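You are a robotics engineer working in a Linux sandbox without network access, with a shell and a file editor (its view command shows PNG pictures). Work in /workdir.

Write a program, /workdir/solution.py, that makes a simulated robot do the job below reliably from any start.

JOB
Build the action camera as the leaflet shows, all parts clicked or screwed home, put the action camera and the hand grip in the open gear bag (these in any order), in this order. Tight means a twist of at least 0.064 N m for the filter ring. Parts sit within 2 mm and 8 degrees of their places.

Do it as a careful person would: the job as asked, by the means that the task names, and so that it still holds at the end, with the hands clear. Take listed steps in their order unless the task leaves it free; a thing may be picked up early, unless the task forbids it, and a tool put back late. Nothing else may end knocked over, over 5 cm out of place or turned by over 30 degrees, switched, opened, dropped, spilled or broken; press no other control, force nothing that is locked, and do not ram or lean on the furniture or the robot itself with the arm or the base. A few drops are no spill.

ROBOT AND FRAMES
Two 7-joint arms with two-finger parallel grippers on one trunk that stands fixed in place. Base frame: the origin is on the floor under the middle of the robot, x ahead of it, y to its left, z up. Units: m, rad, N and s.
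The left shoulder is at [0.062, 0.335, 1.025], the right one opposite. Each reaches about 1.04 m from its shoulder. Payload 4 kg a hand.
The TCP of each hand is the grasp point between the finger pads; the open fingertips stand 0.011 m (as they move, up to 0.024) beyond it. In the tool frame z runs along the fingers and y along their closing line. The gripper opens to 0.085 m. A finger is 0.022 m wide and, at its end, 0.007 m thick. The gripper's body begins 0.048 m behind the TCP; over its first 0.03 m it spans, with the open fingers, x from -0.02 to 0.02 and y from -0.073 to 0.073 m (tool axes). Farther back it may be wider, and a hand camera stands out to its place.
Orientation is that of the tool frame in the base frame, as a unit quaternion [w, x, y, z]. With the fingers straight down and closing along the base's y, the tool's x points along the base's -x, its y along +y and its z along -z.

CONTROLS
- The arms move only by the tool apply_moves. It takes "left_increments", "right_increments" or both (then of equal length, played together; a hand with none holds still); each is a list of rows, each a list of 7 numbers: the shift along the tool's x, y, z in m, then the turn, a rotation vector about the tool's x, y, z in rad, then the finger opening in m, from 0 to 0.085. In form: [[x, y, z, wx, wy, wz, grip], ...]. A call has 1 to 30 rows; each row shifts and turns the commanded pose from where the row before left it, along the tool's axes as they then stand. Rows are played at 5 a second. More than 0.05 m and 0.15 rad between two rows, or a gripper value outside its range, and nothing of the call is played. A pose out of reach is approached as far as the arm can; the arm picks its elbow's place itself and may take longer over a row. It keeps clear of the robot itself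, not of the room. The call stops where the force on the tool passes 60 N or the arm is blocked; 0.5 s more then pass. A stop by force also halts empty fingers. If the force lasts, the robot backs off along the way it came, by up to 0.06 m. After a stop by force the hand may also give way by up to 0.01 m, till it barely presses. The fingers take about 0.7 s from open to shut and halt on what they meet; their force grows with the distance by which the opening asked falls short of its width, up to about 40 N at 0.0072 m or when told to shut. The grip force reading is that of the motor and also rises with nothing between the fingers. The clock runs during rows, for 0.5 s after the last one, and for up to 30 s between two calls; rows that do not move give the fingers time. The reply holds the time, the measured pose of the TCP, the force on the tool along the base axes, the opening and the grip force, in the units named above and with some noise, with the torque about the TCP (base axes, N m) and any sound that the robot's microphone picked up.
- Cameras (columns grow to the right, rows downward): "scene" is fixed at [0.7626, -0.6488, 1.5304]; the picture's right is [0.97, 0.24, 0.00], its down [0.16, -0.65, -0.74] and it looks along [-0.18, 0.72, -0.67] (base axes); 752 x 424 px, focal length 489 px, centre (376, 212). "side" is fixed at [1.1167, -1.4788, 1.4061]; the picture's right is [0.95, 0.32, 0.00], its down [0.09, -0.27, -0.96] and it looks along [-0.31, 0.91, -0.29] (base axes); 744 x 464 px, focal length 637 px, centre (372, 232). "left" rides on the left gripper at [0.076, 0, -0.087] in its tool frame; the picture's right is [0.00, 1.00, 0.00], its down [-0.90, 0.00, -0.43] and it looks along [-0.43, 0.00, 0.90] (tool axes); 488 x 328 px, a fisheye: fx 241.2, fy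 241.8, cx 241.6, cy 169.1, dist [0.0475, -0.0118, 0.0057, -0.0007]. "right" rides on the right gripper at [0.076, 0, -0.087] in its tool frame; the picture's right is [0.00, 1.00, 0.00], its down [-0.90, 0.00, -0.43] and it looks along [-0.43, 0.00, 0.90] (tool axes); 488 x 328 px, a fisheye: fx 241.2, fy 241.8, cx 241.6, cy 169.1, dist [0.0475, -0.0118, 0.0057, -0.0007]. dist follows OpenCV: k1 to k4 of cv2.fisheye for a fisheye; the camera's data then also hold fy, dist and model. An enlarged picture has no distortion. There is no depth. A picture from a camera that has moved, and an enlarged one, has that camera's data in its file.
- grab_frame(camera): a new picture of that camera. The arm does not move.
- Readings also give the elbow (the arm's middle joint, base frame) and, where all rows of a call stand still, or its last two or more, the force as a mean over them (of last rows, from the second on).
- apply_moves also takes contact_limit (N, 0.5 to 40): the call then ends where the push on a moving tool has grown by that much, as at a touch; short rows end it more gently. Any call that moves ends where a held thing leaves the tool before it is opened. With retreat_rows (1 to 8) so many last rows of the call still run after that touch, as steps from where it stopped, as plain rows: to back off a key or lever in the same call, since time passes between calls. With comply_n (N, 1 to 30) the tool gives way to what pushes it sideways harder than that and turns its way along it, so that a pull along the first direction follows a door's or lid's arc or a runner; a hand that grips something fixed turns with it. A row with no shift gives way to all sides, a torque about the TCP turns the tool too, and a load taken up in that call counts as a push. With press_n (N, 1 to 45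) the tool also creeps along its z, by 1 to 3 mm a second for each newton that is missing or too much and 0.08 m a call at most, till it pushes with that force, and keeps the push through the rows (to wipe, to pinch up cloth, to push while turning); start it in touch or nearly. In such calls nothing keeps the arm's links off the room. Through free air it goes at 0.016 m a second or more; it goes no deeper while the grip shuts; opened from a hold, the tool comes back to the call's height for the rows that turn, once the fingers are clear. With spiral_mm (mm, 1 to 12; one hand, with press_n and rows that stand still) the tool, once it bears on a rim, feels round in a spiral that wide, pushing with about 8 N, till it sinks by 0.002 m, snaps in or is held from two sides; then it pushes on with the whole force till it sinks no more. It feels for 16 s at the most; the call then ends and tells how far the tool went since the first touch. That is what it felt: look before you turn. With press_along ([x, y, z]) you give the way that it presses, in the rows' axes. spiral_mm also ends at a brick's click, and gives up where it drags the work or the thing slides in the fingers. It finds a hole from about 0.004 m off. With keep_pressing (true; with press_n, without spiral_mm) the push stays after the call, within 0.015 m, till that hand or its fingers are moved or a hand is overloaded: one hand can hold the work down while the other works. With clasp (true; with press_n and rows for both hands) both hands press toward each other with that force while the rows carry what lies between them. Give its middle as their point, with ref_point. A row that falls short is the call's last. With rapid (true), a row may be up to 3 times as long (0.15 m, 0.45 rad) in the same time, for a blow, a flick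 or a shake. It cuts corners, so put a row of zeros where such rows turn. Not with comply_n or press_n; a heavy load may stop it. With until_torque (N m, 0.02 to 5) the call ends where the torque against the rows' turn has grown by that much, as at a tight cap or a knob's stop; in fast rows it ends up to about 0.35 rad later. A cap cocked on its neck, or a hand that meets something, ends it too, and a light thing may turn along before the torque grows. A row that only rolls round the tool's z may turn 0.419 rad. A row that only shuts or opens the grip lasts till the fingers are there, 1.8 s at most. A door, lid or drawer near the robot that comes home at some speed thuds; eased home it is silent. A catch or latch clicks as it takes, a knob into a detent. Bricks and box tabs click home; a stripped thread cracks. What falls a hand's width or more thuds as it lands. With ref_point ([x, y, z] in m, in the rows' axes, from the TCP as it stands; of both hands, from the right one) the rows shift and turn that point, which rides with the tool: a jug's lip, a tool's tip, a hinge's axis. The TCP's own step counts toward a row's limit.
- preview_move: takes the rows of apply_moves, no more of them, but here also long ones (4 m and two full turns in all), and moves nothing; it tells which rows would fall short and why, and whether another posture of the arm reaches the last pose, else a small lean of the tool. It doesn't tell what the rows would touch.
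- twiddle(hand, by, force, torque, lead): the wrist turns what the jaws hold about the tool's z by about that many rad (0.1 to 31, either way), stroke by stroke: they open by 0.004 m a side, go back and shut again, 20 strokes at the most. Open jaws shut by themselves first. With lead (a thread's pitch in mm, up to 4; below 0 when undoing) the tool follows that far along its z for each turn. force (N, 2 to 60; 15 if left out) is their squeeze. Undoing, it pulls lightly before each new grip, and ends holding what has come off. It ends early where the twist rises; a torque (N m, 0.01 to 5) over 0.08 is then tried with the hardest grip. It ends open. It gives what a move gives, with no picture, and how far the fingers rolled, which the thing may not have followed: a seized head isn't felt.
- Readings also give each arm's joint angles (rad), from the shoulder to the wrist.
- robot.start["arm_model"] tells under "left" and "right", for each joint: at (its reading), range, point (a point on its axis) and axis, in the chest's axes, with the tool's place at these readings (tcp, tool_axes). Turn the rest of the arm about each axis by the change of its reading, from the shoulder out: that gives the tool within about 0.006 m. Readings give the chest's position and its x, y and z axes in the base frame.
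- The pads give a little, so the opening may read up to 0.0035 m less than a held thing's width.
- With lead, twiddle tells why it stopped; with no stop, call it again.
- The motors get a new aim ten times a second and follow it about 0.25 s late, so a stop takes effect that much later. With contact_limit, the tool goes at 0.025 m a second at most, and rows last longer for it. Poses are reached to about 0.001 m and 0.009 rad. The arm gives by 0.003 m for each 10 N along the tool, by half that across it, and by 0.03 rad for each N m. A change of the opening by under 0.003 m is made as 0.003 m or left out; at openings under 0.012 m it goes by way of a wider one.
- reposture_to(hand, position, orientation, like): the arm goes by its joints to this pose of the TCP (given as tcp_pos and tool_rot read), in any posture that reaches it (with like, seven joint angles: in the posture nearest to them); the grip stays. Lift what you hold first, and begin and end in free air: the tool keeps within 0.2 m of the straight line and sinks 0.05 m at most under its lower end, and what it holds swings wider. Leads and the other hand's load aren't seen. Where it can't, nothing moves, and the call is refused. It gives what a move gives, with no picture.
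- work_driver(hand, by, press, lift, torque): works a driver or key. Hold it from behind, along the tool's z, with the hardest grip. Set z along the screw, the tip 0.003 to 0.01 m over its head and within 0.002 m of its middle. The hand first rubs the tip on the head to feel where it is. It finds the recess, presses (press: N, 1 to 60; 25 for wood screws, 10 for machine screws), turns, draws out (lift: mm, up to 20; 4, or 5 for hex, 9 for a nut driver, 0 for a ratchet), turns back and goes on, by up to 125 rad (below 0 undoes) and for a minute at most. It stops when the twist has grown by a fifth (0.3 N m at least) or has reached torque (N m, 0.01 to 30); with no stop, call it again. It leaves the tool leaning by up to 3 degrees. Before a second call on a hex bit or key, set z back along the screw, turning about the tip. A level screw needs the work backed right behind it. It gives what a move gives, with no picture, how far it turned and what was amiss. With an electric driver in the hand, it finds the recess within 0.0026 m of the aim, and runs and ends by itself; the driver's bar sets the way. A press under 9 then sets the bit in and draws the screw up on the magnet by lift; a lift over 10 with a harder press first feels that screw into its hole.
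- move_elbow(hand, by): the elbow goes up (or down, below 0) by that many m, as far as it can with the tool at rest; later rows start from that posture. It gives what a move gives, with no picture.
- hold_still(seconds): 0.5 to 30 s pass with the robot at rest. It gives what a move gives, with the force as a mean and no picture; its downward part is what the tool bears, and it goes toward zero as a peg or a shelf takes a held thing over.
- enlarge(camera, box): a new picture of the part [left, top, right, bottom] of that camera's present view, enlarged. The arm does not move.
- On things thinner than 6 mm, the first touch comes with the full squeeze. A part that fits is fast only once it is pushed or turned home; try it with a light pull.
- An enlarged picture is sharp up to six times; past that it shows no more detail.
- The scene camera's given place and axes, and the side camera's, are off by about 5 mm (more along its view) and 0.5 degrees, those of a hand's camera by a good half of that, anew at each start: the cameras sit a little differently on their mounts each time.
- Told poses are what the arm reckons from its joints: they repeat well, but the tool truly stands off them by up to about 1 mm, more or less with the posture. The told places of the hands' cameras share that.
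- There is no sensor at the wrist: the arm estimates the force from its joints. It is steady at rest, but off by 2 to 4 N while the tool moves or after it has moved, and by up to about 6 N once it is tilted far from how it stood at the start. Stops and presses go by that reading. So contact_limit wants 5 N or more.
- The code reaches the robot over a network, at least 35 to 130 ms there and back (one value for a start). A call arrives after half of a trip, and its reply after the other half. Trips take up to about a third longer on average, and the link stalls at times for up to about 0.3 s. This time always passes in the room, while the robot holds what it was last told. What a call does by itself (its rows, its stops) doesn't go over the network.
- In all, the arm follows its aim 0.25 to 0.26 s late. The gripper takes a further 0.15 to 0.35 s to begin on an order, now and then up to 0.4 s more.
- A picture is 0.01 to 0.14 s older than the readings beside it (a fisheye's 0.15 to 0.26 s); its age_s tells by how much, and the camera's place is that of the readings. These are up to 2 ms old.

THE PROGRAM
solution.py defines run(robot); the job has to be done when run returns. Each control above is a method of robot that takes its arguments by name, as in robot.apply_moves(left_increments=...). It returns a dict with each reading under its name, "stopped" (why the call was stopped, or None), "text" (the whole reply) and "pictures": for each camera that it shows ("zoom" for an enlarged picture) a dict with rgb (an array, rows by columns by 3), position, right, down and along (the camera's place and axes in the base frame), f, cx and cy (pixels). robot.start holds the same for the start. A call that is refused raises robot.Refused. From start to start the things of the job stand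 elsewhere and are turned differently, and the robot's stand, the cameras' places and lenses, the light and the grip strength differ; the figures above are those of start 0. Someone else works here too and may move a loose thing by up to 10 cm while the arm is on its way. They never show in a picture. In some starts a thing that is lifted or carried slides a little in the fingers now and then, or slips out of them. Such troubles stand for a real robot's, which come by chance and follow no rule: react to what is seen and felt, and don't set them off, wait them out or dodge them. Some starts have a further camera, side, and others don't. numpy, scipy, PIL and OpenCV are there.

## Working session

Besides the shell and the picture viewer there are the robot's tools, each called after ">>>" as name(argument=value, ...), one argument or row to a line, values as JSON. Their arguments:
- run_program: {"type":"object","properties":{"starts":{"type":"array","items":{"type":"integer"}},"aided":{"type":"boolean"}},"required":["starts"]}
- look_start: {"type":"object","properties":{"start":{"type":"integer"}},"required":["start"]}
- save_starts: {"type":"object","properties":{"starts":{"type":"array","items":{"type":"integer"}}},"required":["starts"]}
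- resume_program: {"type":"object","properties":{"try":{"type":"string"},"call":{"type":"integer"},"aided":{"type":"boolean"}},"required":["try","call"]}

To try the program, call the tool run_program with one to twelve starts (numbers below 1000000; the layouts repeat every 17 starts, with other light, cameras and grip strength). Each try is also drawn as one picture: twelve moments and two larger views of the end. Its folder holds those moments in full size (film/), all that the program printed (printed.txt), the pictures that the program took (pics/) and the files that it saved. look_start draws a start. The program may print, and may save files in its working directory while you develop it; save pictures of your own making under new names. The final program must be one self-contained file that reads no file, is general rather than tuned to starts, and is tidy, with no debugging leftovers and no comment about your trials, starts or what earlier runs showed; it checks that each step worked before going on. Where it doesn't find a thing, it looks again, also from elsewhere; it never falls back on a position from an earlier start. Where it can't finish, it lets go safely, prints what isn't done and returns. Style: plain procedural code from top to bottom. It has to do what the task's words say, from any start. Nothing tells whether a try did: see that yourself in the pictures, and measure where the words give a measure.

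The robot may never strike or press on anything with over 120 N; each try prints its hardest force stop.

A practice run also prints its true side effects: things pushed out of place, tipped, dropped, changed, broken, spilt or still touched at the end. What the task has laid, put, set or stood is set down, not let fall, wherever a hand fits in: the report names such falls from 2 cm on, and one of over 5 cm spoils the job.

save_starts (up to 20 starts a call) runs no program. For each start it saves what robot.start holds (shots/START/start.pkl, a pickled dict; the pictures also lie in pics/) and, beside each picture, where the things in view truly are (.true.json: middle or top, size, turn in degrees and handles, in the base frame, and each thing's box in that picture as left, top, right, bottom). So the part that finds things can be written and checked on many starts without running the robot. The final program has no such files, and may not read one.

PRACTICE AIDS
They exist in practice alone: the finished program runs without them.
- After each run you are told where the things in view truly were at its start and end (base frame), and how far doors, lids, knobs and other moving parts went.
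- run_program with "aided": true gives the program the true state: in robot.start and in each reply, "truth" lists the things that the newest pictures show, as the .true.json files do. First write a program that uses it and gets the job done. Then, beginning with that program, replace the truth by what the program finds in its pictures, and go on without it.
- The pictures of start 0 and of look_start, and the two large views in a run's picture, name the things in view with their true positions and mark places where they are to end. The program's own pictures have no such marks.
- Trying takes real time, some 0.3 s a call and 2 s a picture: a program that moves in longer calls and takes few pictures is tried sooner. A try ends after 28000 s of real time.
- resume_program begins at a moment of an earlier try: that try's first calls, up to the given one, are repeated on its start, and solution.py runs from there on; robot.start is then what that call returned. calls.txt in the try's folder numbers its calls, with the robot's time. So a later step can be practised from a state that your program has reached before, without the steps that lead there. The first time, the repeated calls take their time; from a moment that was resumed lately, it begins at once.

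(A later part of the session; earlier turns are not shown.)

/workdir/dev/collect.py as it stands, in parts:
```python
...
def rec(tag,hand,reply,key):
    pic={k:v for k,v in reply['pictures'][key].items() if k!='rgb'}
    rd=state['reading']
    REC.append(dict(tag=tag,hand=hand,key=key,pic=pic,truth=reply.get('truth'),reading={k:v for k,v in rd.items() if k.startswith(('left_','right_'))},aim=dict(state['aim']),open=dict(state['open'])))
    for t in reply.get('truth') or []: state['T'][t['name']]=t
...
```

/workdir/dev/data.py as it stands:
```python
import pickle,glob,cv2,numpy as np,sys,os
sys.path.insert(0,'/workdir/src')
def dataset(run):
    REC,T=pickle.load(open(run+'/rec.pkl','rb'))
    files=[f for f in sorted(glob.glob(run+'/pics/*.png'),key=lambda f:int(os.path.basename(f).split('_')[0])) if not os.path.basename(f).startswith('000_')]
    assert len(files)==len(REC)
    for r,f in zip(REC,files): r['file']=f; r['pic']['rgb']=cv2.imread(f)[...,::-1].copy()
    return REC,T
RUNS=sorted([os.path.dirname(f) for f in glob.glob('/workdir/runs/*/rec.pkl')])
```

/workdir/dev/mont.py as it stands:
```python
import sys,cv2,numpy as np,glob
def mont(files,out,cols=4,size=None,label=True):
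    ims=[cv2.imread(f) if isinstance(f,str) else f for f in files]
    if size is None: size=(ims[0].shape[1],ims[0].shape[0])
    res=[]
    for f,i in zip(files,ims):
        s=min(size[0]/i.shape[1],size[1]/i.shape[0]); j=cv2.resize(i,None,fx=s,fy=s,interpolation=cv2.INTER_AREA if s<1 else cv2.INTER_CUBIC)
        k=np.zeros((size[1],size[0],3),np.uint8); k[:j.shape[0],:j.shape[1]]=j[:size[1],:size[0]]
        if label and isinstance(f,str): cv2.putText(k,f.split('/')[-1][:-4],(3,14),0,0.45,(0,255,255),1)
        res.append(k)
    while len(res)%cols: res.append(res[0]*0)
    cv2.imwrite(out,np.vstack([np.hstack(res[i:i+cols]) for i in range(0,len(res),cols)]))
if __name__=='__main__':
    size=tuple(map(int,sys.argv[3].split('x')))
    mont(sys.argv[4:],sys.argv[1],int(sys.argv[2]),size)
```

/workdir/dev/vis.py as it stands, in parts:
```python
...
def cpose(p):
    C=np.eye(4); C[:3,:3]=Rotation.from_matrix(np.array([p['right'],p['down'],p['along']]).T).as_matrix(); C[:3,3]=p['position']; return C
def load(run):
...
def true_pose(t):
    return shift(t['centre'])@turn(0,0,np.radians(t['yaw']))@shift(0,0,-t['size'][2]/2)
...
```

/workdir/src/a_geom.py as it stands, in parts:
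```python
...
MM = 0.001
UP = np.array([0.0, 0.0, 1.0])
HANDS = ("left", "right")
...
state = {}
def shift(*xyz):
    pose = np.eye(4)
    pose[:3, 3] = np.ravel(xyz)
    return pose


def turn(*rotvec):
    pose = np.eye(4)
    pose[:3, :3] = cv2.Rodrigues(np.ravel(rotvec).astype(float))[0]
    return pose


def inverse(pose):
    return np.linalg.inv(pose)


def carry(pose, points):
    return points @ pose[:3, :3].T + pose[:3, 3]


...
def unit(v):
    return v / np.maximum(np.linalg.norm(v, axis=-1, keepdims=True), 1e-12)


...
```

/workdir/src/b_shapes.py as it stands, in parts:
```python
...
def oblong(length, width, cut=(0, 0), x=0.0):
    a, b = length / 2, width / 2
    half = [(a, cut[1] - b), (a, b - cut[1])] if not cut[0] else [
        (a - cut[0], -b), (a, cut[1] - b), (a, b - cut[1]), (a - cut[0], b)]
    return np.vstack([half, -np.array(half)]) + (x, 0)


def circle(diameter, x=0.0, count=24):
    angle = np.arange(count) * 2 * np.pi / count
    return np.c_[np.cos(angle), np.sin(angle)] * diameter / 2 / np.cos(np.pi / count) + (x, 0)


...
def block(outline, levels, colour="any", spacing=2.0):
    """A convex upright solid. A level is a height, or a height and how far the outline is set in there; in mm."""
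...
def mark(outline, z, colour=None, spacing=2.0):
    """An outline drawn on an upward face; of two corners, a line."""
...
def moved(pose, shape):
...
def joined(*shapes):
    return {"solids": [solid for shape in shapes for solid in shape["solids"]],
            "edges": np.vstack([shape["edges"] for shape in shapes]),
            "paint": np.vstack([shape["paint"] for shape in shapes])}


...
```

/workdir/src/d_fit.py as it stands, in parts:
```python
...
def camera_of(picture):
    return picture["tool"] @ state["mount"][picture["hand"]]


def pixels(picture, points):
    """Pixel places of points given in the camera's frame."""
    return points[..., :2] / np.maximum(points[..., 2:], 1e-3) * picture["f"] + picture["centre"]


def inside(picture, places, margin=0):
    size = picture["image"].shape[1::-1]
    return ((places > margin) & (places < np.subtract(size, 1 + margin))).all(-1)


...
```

View /tmp/m.png

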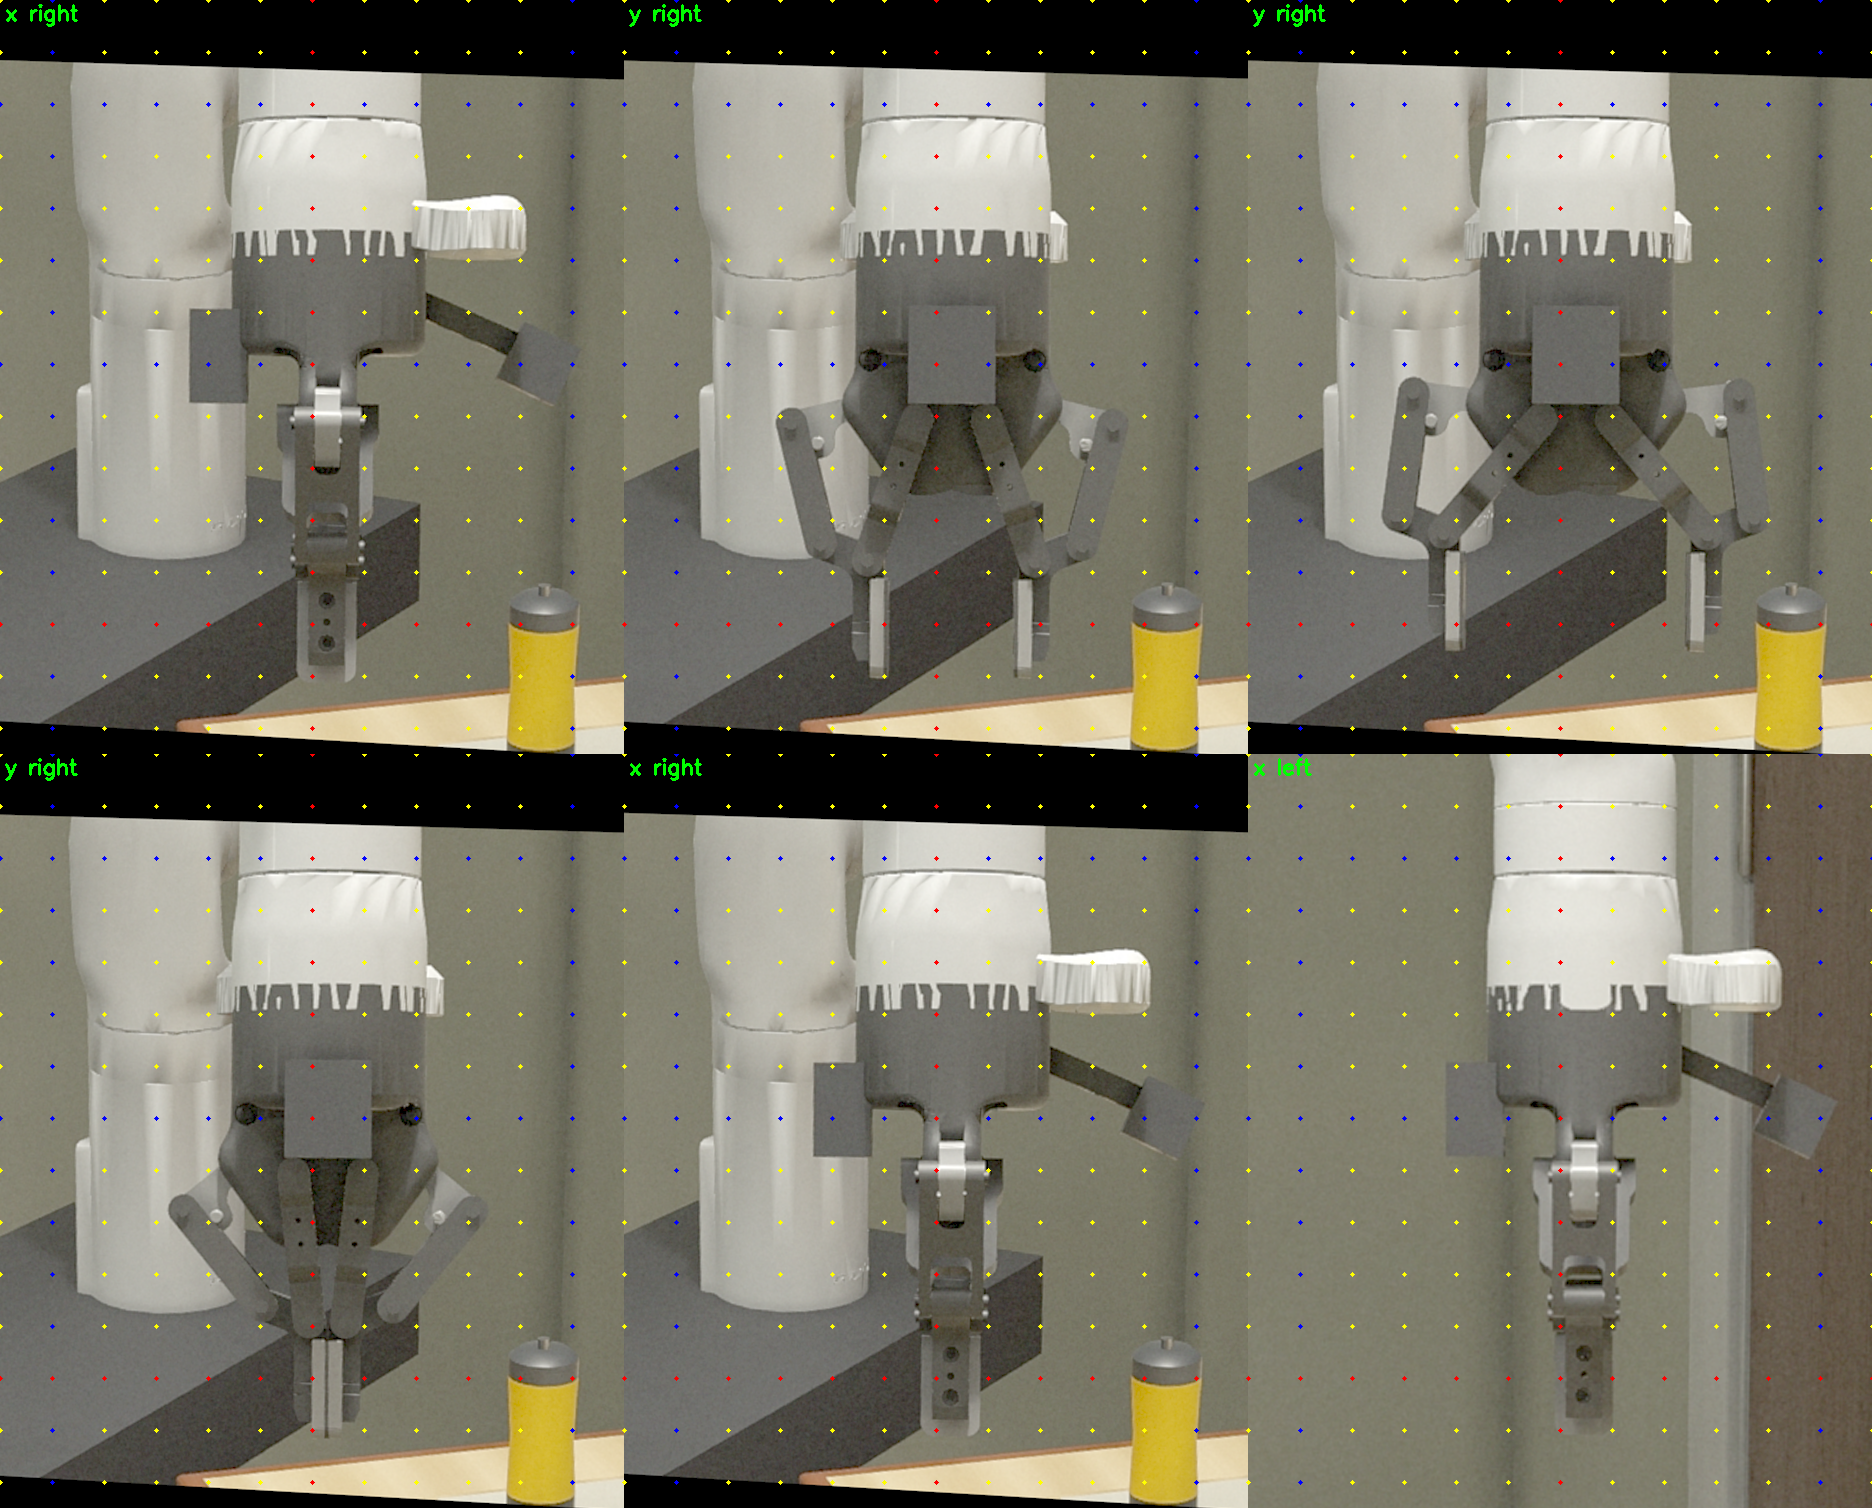

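```bash
cd /workdir; cat > dev/m1.py <<'E'
exec(open('/workdir/dev/vis.py').read())
PM=pickle.load(open('/workdir/dev/padmounts.pkl','rb'))
ims=[]
for run in RUNS:
    R,T=pickle.load(open(run+'/rec.pkl','rb'))
    L=[t for n,t in T.items() if 'leaf' in n]; B=[t for n,t in T.items() if 'board' in n]
    print(run[-2:],[(t['centre'],t.get('size'),t.get('yaw'),t.get('tilt')) for t in L+B],T['memory card']['yaw'])
for run in [RUNS[2],RUNS[5],RUNS[7]]:
    R,T=load(run); state['mount']={h:PM[run,h] for h in HANDS}
    t=[t for n,t in T.items() if 'leaf' in n][0]
    P=shift(t['centre'][0],t['centre'][1],0.74)@turn(0,0,np.radians(t['yaw']))
    for r in R:
        if r['tag'] in('tile1','scene'):
            rgb=r['pic']['rgb']; p=r['pic']
            im=np.ascontiguousarray((255*(rgb/255.)**0.7).astype('uint8')[...,::-1])
            C=camera_of(r) if r['hand'] else cpose(p)
            for pts in ([(-210,-96,0),(210,-96,0),(210,96,0),(-210,96,0)],[(-210,-96,0),(210,-96,0),(210,38,265),(-210,38,265)]):
                Q=carry(inverse(C)@P,np.array(pts)*MM); u=Q[:,:2]/Q[:,2:]*p['f']+[p['cx'],p['cy']]
                cv2.polylines(im,[u.astype(np.int32)],True,(0,255,0),1,cv2.LINE_AA)
            ims.append(im if r['hand'] else im[:,300:724])
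mont(ims,'/tmp/m.png',3,(488,488))
E
python3 dev/m1.py
```

```text
17 [([0.907, 0.154, 0.873], [0.42, 0.193, 0.265], -35.0, 0), ([0.601, -0.035, 0.749], [0.5, 0.19, 0.018], -45.0, 0)] -45.0
18 [([0.854, 0.088, 0.873], [0.42, 0.193, 0.265], -43.0, 0), ([0.566, -0.071, 0.749], [0.5, 0.19, 0.018], -45.0, 0)] -45.0
19 [([0.724, -0.146, 0.873], [0.42, 0.193, 0.265], -88.0, 0), ([0.4, -0.05, 0.749], [0.5, 0.19, 0.018], -90.0, 0)] -90.0
20 [([0.945, 0.101, 0.873], [0.42, 0.193, 0.265], -47.0, 0), ([0.639, -0.071, 0.749], [0.5, 0.19, 0.018], -46.0, 0)] -46.0
21 [([0.882, 0.041, 0.873], [0.42, 0.193, 0.265], -42.0, 0), ([0.601, -0.106, 0.749], [0.5, 0.19, 0.018], -45.0, 0)] -45.0
22 [([0.657, -0.135, 0.873], [0.42, 0.193, 0.265], -95.0, 0), ([0.407, -0.052, 0.749], [0.5, 0.19, 0.018], -88.0, 0)] -88.0
23 [([0.945, 0.06, 0.873], [0.42, 0.193, 0.265], -36.0, 0), ([0.674, -0.104, 0.749], [0.5, 0.19, 0.018], -44.0, 0)] -44.0
24 [([0.669, -0.114, 0.873], [0.42, 0.193, 0.265], -90.0, 0), ([0.4, -0.05, 0.749], [0.5, 0.19, 0.018], -90.0, 0)] -90.0
25 [([1.016, 0.093, 0.873], [0.42, 0.193, 0.265], -45.0, 0), ([0.672, -0.106, 0.749], [0.5, 0.19, 0.018], -45.0, 0)] -45.0
26 [([0.852, 0.019, 0.873], [0.42, 0.193, 0.265], -56.0, 0), ([0.601, -0.106, 0.749], [0.5, 0.19, 0.018], -45.0, 0)] -45.0
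27 [([0.765, -0.129, 0.873], [0.42, 0.193, 0.265], -99.0, 0), ([0.5, -0.05, 0.749], [0.5, 0.19, 0.018], -90.0, 0)] -90.0
28 [([0.965, 0.122, 0.873], [0.42, 0.193, 0.265], -53.0, 0), ([0.666, -0.03, 0.749], [0.5, 0.19, 0.018], -45.0, 0)] -45.0
29 [([0.896, 0.074, 0.873], [0.42, 0.193, 0.265], -39.0, 0), ([0.601, -0.106, 0.749], [0.5, 0.19, 0.018], -45.0, 0)] -45.0
30 [([0.904, 0.089, 0.873], [0.42, 0.193, 0.265], -48.0, 0), ([0.636, -0.071, 0.749], [0.5, 0.19, 0.018], -45.0, 0)] -45.0
31 [([0.958, 0.125, 0.873], [0.42, 0.193, 0.265], -47.0, 0), ([0.636, -0.071, 0.749], [0.5, 0.19, 0.018], -45.0, 0)] -45.0
32 [([0.928, 0.054, 0.873], [0.42, 0.193, 0.265], -47.0, 0), ([0.636, -0.141, 0.749], [0.5, 0.19, 0.018], -45.0, 0)] -45.0
33 [([0.913, 0.085, 0.873], [0.42, 0.193, 0.265], -38.0, 0), ([0.636, -0.071, 0.749], [0.5, 0.19, 0.018], -45.0, 0)] -45.0
```

View /tmp/m.png

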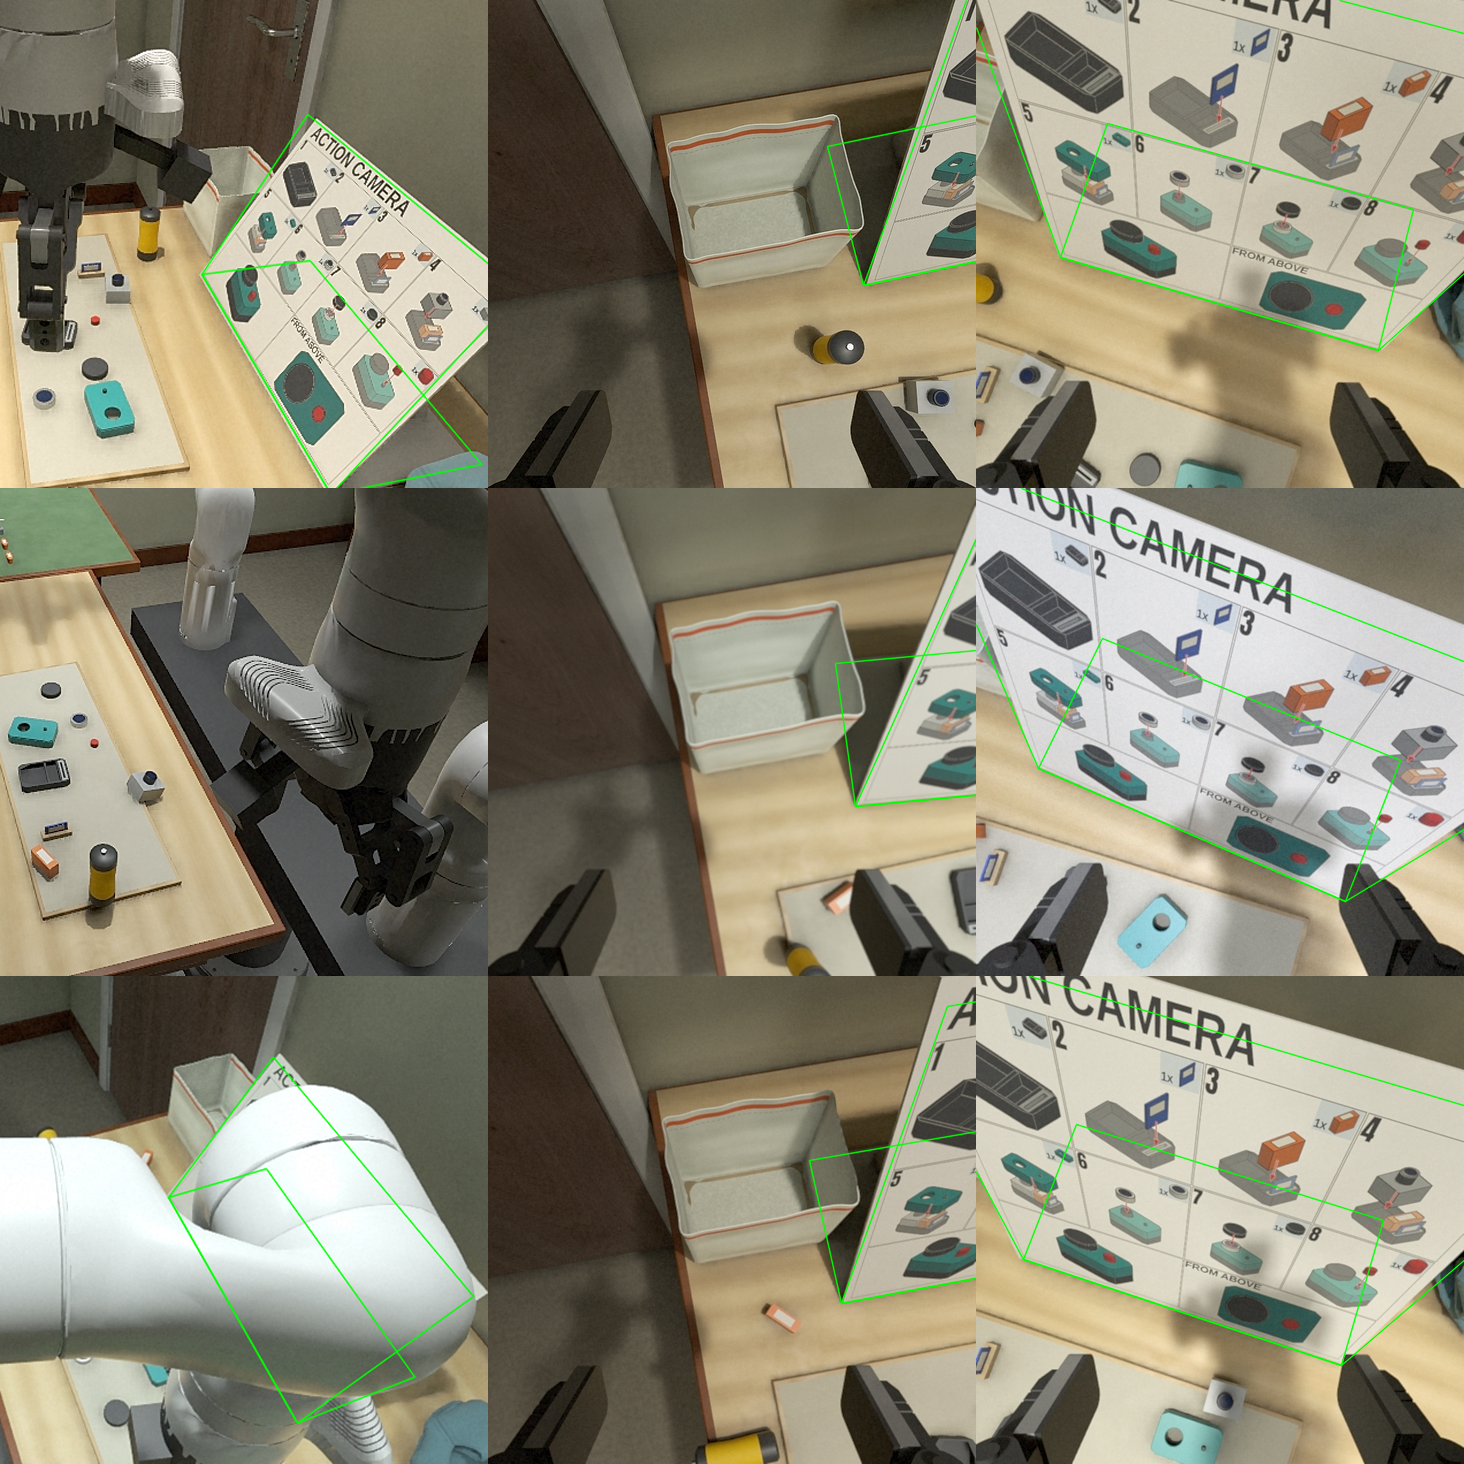

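```bash
cd /workdir; cat > src/c_parts.py <<'E'


# ---------------------------------------------------------------- the things of the job
# Each stands on its origin. Sizes are in mm.

def line(a, b, z):
    return mark(np.array([a, b]), z)


CASE = oblong(73.7, 47.7, (6.6, 4.4))
LENS_X, BATTERY_X, POST_X, SLOT_X = -15.5, 13.95, 20.0, 29.0

BODY = joined(
    dict(block(CASE, [0.7, 14], "dark"), solids=block(CASE, [0, 13])["solids"]),
    mark(oblong(3.04, 33.05, x=SLOT_X), 13), mark(oblong(8.64, 41.46, x=29.4), 13, "grey"),
    line((-34.13, -13.8), (-34.13, 13.8), 14),
    *[line((x, -20.5), (x, 20.5), 13) for x in (3.2, 5.8, 22.17)],
    *[line((-34.13, 13.8 * side), (-16.8, 21.16 * side), 14) for side in (1, -1)],
    *[line((-16.8, 21.16 * side), (22, 21.16 * side), 14) for side in (1, -1)])
CARD = joined(block(oblong(2.15, 32), [0, 24], "blue", 1.0), *[
    moved(turn(0, 0, side) @ turn(0, np.pi / 2, 0), mark(oblong(9.4, 22.1, x=-16.3), 1.08, None, 1.0)) for side in (0, np.pi)])
HOLDER = joined(block(oblong(13.7, 41.65), [0, 8.85], "wood"), mark(oblong(3.7, 33.7), 8.85))
BATTERY = joined(block(oblong(15, 40.6), [0.8, 24], "orange", 1.5), mark(oblong(10.1, 24.1), 24.2, "white", 1.5))
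MODULE = joined(block(oblong(36.1, 41.1), [0.9, 24], "grey"),
                block(circle(18.8), [24, 34.85, (36, 0.96)], "dark"), mark(circle(14), 36.2, "navy"))
COVER = joined(block(CASE, [0, 17], "teal"), mark(circle(20.8, LENS_X), 17),
               block(circle(5.45, POST_X, 12), [17, 21.1, (22.1, 1)]))
RING = joined(block(circle(28.6), [0, (10, 0.35)], "white", 1.5), mark(circle(21), 9.9, "navy", 1.5))
LENS_CAP = block(circle(35.4), [0, 8.5, (10, 1.15)], "dark", 1.5)
SHUTTER_CAP = block(circle(13.57), [0, 7.74, (9, 1.19)], "red", 1.0)
HAND_GRIP = joined(block(circle(33.3), [2, 19], "dark"), block(circle(33), [19, (60, 1.3)], "yellow"),
                   block(circle(33), [(60, 1.3), 80], "yellow"), block(circle(33.8), [80, 90, (93.8, 7)], "dark"),
                   block(circle(5.85, 0, 12), [93.8, 99], "white"))
SHAPES = {"body": BODY, "memory card": CARD, "battery": BATTERY, "lens module": MODULE, "front cover": COVER, "filter ring": RING,
          "lens cap": LENS_CAP, "shutter cap": SHUTTER_CAP, "hand grip": HAND_GRIP}
E
sed -i 's/^COLOURS = .*/COLOURS = ("dark", "grey", "white", "blue", "navy", "orange", "teal", "red", "yellow", "pale", "wood", "any")/' src/b_shapes.py
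cat >> dev/vis.py <<'E'
TRUE={'body':'action camera','memory card':'memory card','battery':'camera battery','lens module':'lens module','front cover':'front cover','filter ring':'filter ring','lens cap':'lens cap','shutter cap':'shutter cap','hand grip':'hand grip'}
PM=pickle.load(open('/workdir/dev/padmounts.pkl','rb'))
def board_pose(T):
    t=[t for n,t in T.items() if 'board' in n][0]; return shift(t['centre'][0],t['centre'][1],0.74)@turn(0,0,np.radians(t['yaw']))
def leaf_pose(T):
    t=[t for n,t in T.items() if 'leaf' in n][0]; return shift(t['centre'][0],t['centre'][1],0.74)@turn(0,0,np.radians(t['yaw']))
def bag_pose(T):
    c=np.array(T['open gear bag']['corners']); d=c[1]-c[0]; return shift(*c.mean(0)[:2],0.74)@turn(0,0,np.arctan2(d[1],d[0]))
E
cat > dev/col1.py <<'E'
exec(open('/workdir/dev/vis.py').read())
OUT=[]
for ri,run in enumerate(RUNS):
    R,T=load(run); state['mount']={h:PM[run,h] for h in HANDS}
    def top(pts,z): return np.c_[pts,np.full(len(pts),z)]*MM
    S=[('body','dark',top(oblong(20,20,x=-15),13)),('battery','orange',top(oblong(8,33),24)),('battery','white',top(oblong(3,10),24)),('lens module','grey',top(oblong(28,33),24)),('lens module','navy',top(circle(5,0,4),36)),
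       ('front cover','teal',top(oblong(20,30,x=15),17)),('filter ring','white',top(circle(25,0,8),10)),('filter ring','navy',top(circle(8,0,4),10)),('lens cap','dark',top(circle(18,0,4),10)),('shutter cap','red',top(circle(4,0,4),9)),('memory card','blue',top(oblong(0,20),23.5))]
    for r in R:
        if r['hand'] is None or r['key']!='zoom' or r['tag'] in('pads','bag'): continue
        C=camera_of(r); ref=np.percentile(r['image'].max(2),85)
        def add(tag,P):
            u=pixels(r,carry(inverse(C),P)); k=inside(r,u,3)&(u[:,1]<(360 if r['tag'][:4]=='tile' else 480))
            if k.sum()>=3: u=np.rint(u[k]).astype(int); OUT.append((ri,r['hand'],r['tag'][:4]=='tile',tag,np.median(r['image'][u[:,1],u[:,0]],0),ref))
        for n,c,p in S:
            t=T[TRUE[n]]
            if t['tilt']<2: add(n+' '+c,carry(true_pose(t),p))
        t=T['hand grip']
        if t['tilt']<2 and (r['tag'][:4]=='tile' or 'far hand' in r['tag']):
            d=unit((C[:3,3]-t['centre'])*[1,1,0]); add('yellow',np.array([t['centre']+d*0.016+UP*z for z in(-0.02,-0.01,0,0.01)]))
        if r['tag'][:4]=='tile':
            B=board_pose(T); add('pale',carry(B,top(np.array([(x,y) for x in range(-220,221,40) for y in(-70,0,70)]),9))); add('wood',carry(B,top(np.array([(x,y) for x in range(-220,221,40) for y in(-120,120)]),0)))
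pickle.dump(OUT,open('/tmp/col.pkl','wb'))
E
python3 dev/col1.py; cat > dev/col2.py <<'E'
import pickle,numpy as np,cv2
np.set_printoptions(precision=2,suppress=True,linewidth=200)
O=pickle.load(open('/tmp/col.pkl','rb'))
wb={}
for ri,h,tile,tag,c,ref in O:
    if tag=='pale': wb.setdefault((ri,h),[]).append(c/c[1])
wb={k:np.median(v,0) for k,v in wb.items()}
for mode in(0,1):
  for tag in sorted({o[3] for o in O}):
    F=np.array([[np.log((o[4][0]+8)/(o[4][1]+8)/(wb[o[0],o[1]][0] if mode else 1)),np.log((o[4][2]+8)/(o[4][1]+8)/(wb[o[0],o[1]][2] if mode else 1)),o[4].max()/o[5]] for o in O if o[3]==tag])
    print(f'{tag:20s}',len(F),'r/g',np.percentile(F[:,0],[1,10,50,90,99]),'b/g',np.percentile(F[:,1],[1,10,50,90,99]),'v',np.percentile(F[:,2],[1,10,50,90,99]))
  print()
E
python3 dev/col2.py
```

```text
battery orange       53 r/g [0.39 0.43 0.59 0.7  0.74] b/g [-1.05 -0.97 -0.64 -0.34 -0.29] v [0.51 0.6  1.06 1.19 1.27]
battery white        56 r/g [-0.03 -0.    0.03  0.06  0.08] b/g [-0.16 -0.13 -0.11 -0.07 -0.02] v [0.46 0.57 1.09 1.17 1.23]
body dark            207 r/g [-0.07 -0.04  0.01  0.04  0.07] b/g [-0.12 -0.08 -0.04 -0.    0.09] v [0.03 0.05 0.13 0.35 0.42]
filter ring navy     79 r/g [-0.3  -0.24 -0.17 -0.07  0.01] b/g [0.01 0.22 0.37 0.45 0.48] v [0.11 0.16 0.29 0.37 0.85]
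filter ring white    102 r/g [-0.04 -0.03  0.01  0.04  0.07] b/g [-0.16 -0.11 -0.05  0.01  0.03] v [0.36 0.75 1.06 1.42 1.81]
front cover teal     53 r/g [-1.2  -1.07 -0.73 -0.42 -0.35] b/g [-0.08 -0.08 -0.05 -0.01  0.06] v [0.35 0.39 0.71 0.86 0.94]
lens cap dark        59 r/g [-0.05 -0.04 -0.    0.02  0.06] b/g [-0.09 -0.06 -0.03  0.01  0.09] v [0.15 0.2  0.34 0.41 0.49]
lens module grey     56 r/g [-0.06 -0.04 -0.    0.03  0.04] b/g [-0.09 -0.07 -0.05 -0.02 -0.  ] v [0.37 0.42 0.8  0.96 1.03]
lens module navy     58 r/g [-0.33 -0.28 -0.18 -0.04 -0.  ] b/g [-0.02  0.23  0.49  0.59  0.64] v [0.06 0.09 0.23 0.26 0.76]
memory card blue     130 r/g [-0.49 -0.42 -0.16 -0.01  0.05] b/g [0.05 0.18 0.38 0.6  0.65] v [0.34 0.46 0.63 0.95 1.02]
pale                 62 r/g [-0.01  0.    0.04  0.07  0.09] b/g [-0.19 -0.18 -0.15 -0.13 -0.07] v [0.84 0.86 0.93 0.96 0.97]
shutter cap red      99 r/g [0.5  0.68 0.99 1.28 1.5 ] b/g [-0.31 -0.19 -0.11 -0.07 -0.  ] v [0.33 0.53 1.01 1.1  1.28]
wood                 66 r/g [0.08 0.11 0.15 0.18 0.21] b/g [-0.45 -0.41 -0.36 -0.29 -0.23] v [0.9  0.95 1.02 1.11 1.14]
yellow               50 r/g [0.09 0.29 0.33 0.4  0.42] b/g [-2.21 -2.03 -1.82 -1.15 -0.13] v [0.17 0.46 0.6  0.72 0.83]

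battery orange       53 r/g [0.34 0.4  0.55 0.65 0.67] b/g [-0.89 -0.8  -0.45 -0.19 -0.12] v [0.51 0.6  1.06 1.19 1.27]
battery white        56 r/g [-0.03 -0.03 -0.02 -0.    0.01] b/g [0.01 0.03 0.07 0.08 0.08] v [0.46 0.57 1.09 1.17 1.23]
body dark            207 r/g [-0.09 -0.06 -0.04 -0.01  0.01] b/g [0.06 0.09 0.12 0.14 0.17] v [0.03 0.05 0.13 0.35 0.42]
filter ring navy     79 r/g [-0.3  -0.26 -0.22 -0.09 -0.04] b/g [0.15 0.35 0.53 0.6  0.61] v [0.11 0.16 0.29 0.37 0.85]
filter ring white    102 r/g [-0.06 -0.05 -0.03 -0.01  0.01] b/g [-0.02  0.04  0.11  0.15  0.17] v [0.36 0.75 1.06 1.42 1.81]
front cover teal     53 r/g [-1.23 -1.07 -0.79 -0.47 -0.41] b/g [0.08 0.09 0.11 0.12 0.13] v [0.35 0.39 0.71 0.86 0.94]
lens cap dark        59 r/g [-0.07 -0.05 -0.04 -0.03 -0.02] b/g [0.09 0.11 0.12 0.14 0.15] v [0.15 0.2  0.34 0.41 0.49]
lens module grey     56 r/g [-0.07 -0.05 -0.05 -0.04 -0.03] b/g [0.07 0.09 0.11 0.13 0.14] v [0.37 0.42 0.8  0.96 1.03]
lens module navy     58 r/g [-0.33 -0.31 -0.23 -0.08 -0.06] b/g [0.13 0.39 0.65 0.75 0.77] v [0.06 0.09 0.23 0.26 0.76]
memory card blue     130 r/g [-0.51 -0.48 -0.2  -0.06 -0.01] b/g [0.21 0.33 0.54 0.77 0.81] v [0.34 0.46 0.63 0.95 1.02]
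pale                 62 r/g [-0.01 -0.01 -0.    0.    0.01] b/g [-0.01 -0.    0.01  0.02  0.03] v [0.84 0.86 0.93 0.96 0.97]
shutter cap red      99 r/g [0.49 0.65 0.96 1.22 1.46] b/g [-0.15 -0.04  0.05  0.08  0.09] v [0.33 0.53 1.01 1.1  1.28]
wood                 66 r/g [0.07 0.09 0.11 0.13 0.14] b/g [-0.27 -0.25 -0.2  -0.14 -0.09] v [0.9  0.95 1.02 1.11 1.14]
yellow               50 r/g [0.02 0.26 0.29 0.35 0.37] b/g [-2.04 -1.89 -1.66 -1.04  0.05] v [0.17 0.46 0.6  0.72 0.83]
```

```bash
cd /workdir; cat > dev/m1.py <<'E'
exec(open('/workdir/dev/vis.py').read())
ims=[]
def rect(r,P,x0,x1,y0,y1,s,g):
    X,Y=np.meshgrid((np.arange(int((x1-x0)*s))+.5)/s+x0,y1-(np.arange(int((y1-y0)*s))+.5)/s)
    Q=carry(inverse(camera_of(r))@P,np.dstack([X,Y,0*X])*MM); im=cv2.remap(r['rgb'],pixels(r,Q).astype(np.float32),None,cv2.INTER_CUBIC)
    im=np.ascontiguousarray((255*(im/255.)**0.7).astype('uint8')[...,::-1])
    for x in range(x0//g*g,x1,g):
        for y in range(y0//g*g,y1,g): cv2.circle(im,(int((x-x0)*s),int((y1-y)*s)),2 if x%100==0 and y%100==0 else 1,(0,0,255) if x==0 or y==0 else (255,0,0),-1)
    return im
for run in [RUNS[5],RUNS[7]]:
    R,T=load(run); state['mount']={h:PM[run,h] for h in HANDS}
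    r=[r for r in R if r['tag']=='tile1' and r['hand']=='right'][0]
    ims.append(rect(r,leaf_pose(T)@shift(0,-0.096,0)@turn(np.radians(60),0,0),-230,230,-20,320,1.4,20))
r=[r for r in R if r['tag']=='pads'][0]
ims.append(rect([r for r in R if r['tag']=='tile0'][1],board_pose(T)@shift(0,0,0.009),-170,270,-120,120,1.45,20))
for run in [RUNS[2],RUNS[9],RUNS[10]]:
  R,T=load(run); state['mount']={h:PM[run,h] for h in HANDS}
  for r in [r for r in R if r['tag']=='bag']:
    ims.append(rect(r,bag_pose(T)@shift(0,0,0.12),-100,100,-75,75,3.2,10))
mont(ims,'/tmp/m.png',3,(644,480))
E
python3 dev/m1.py
```

```text
(no output)
```

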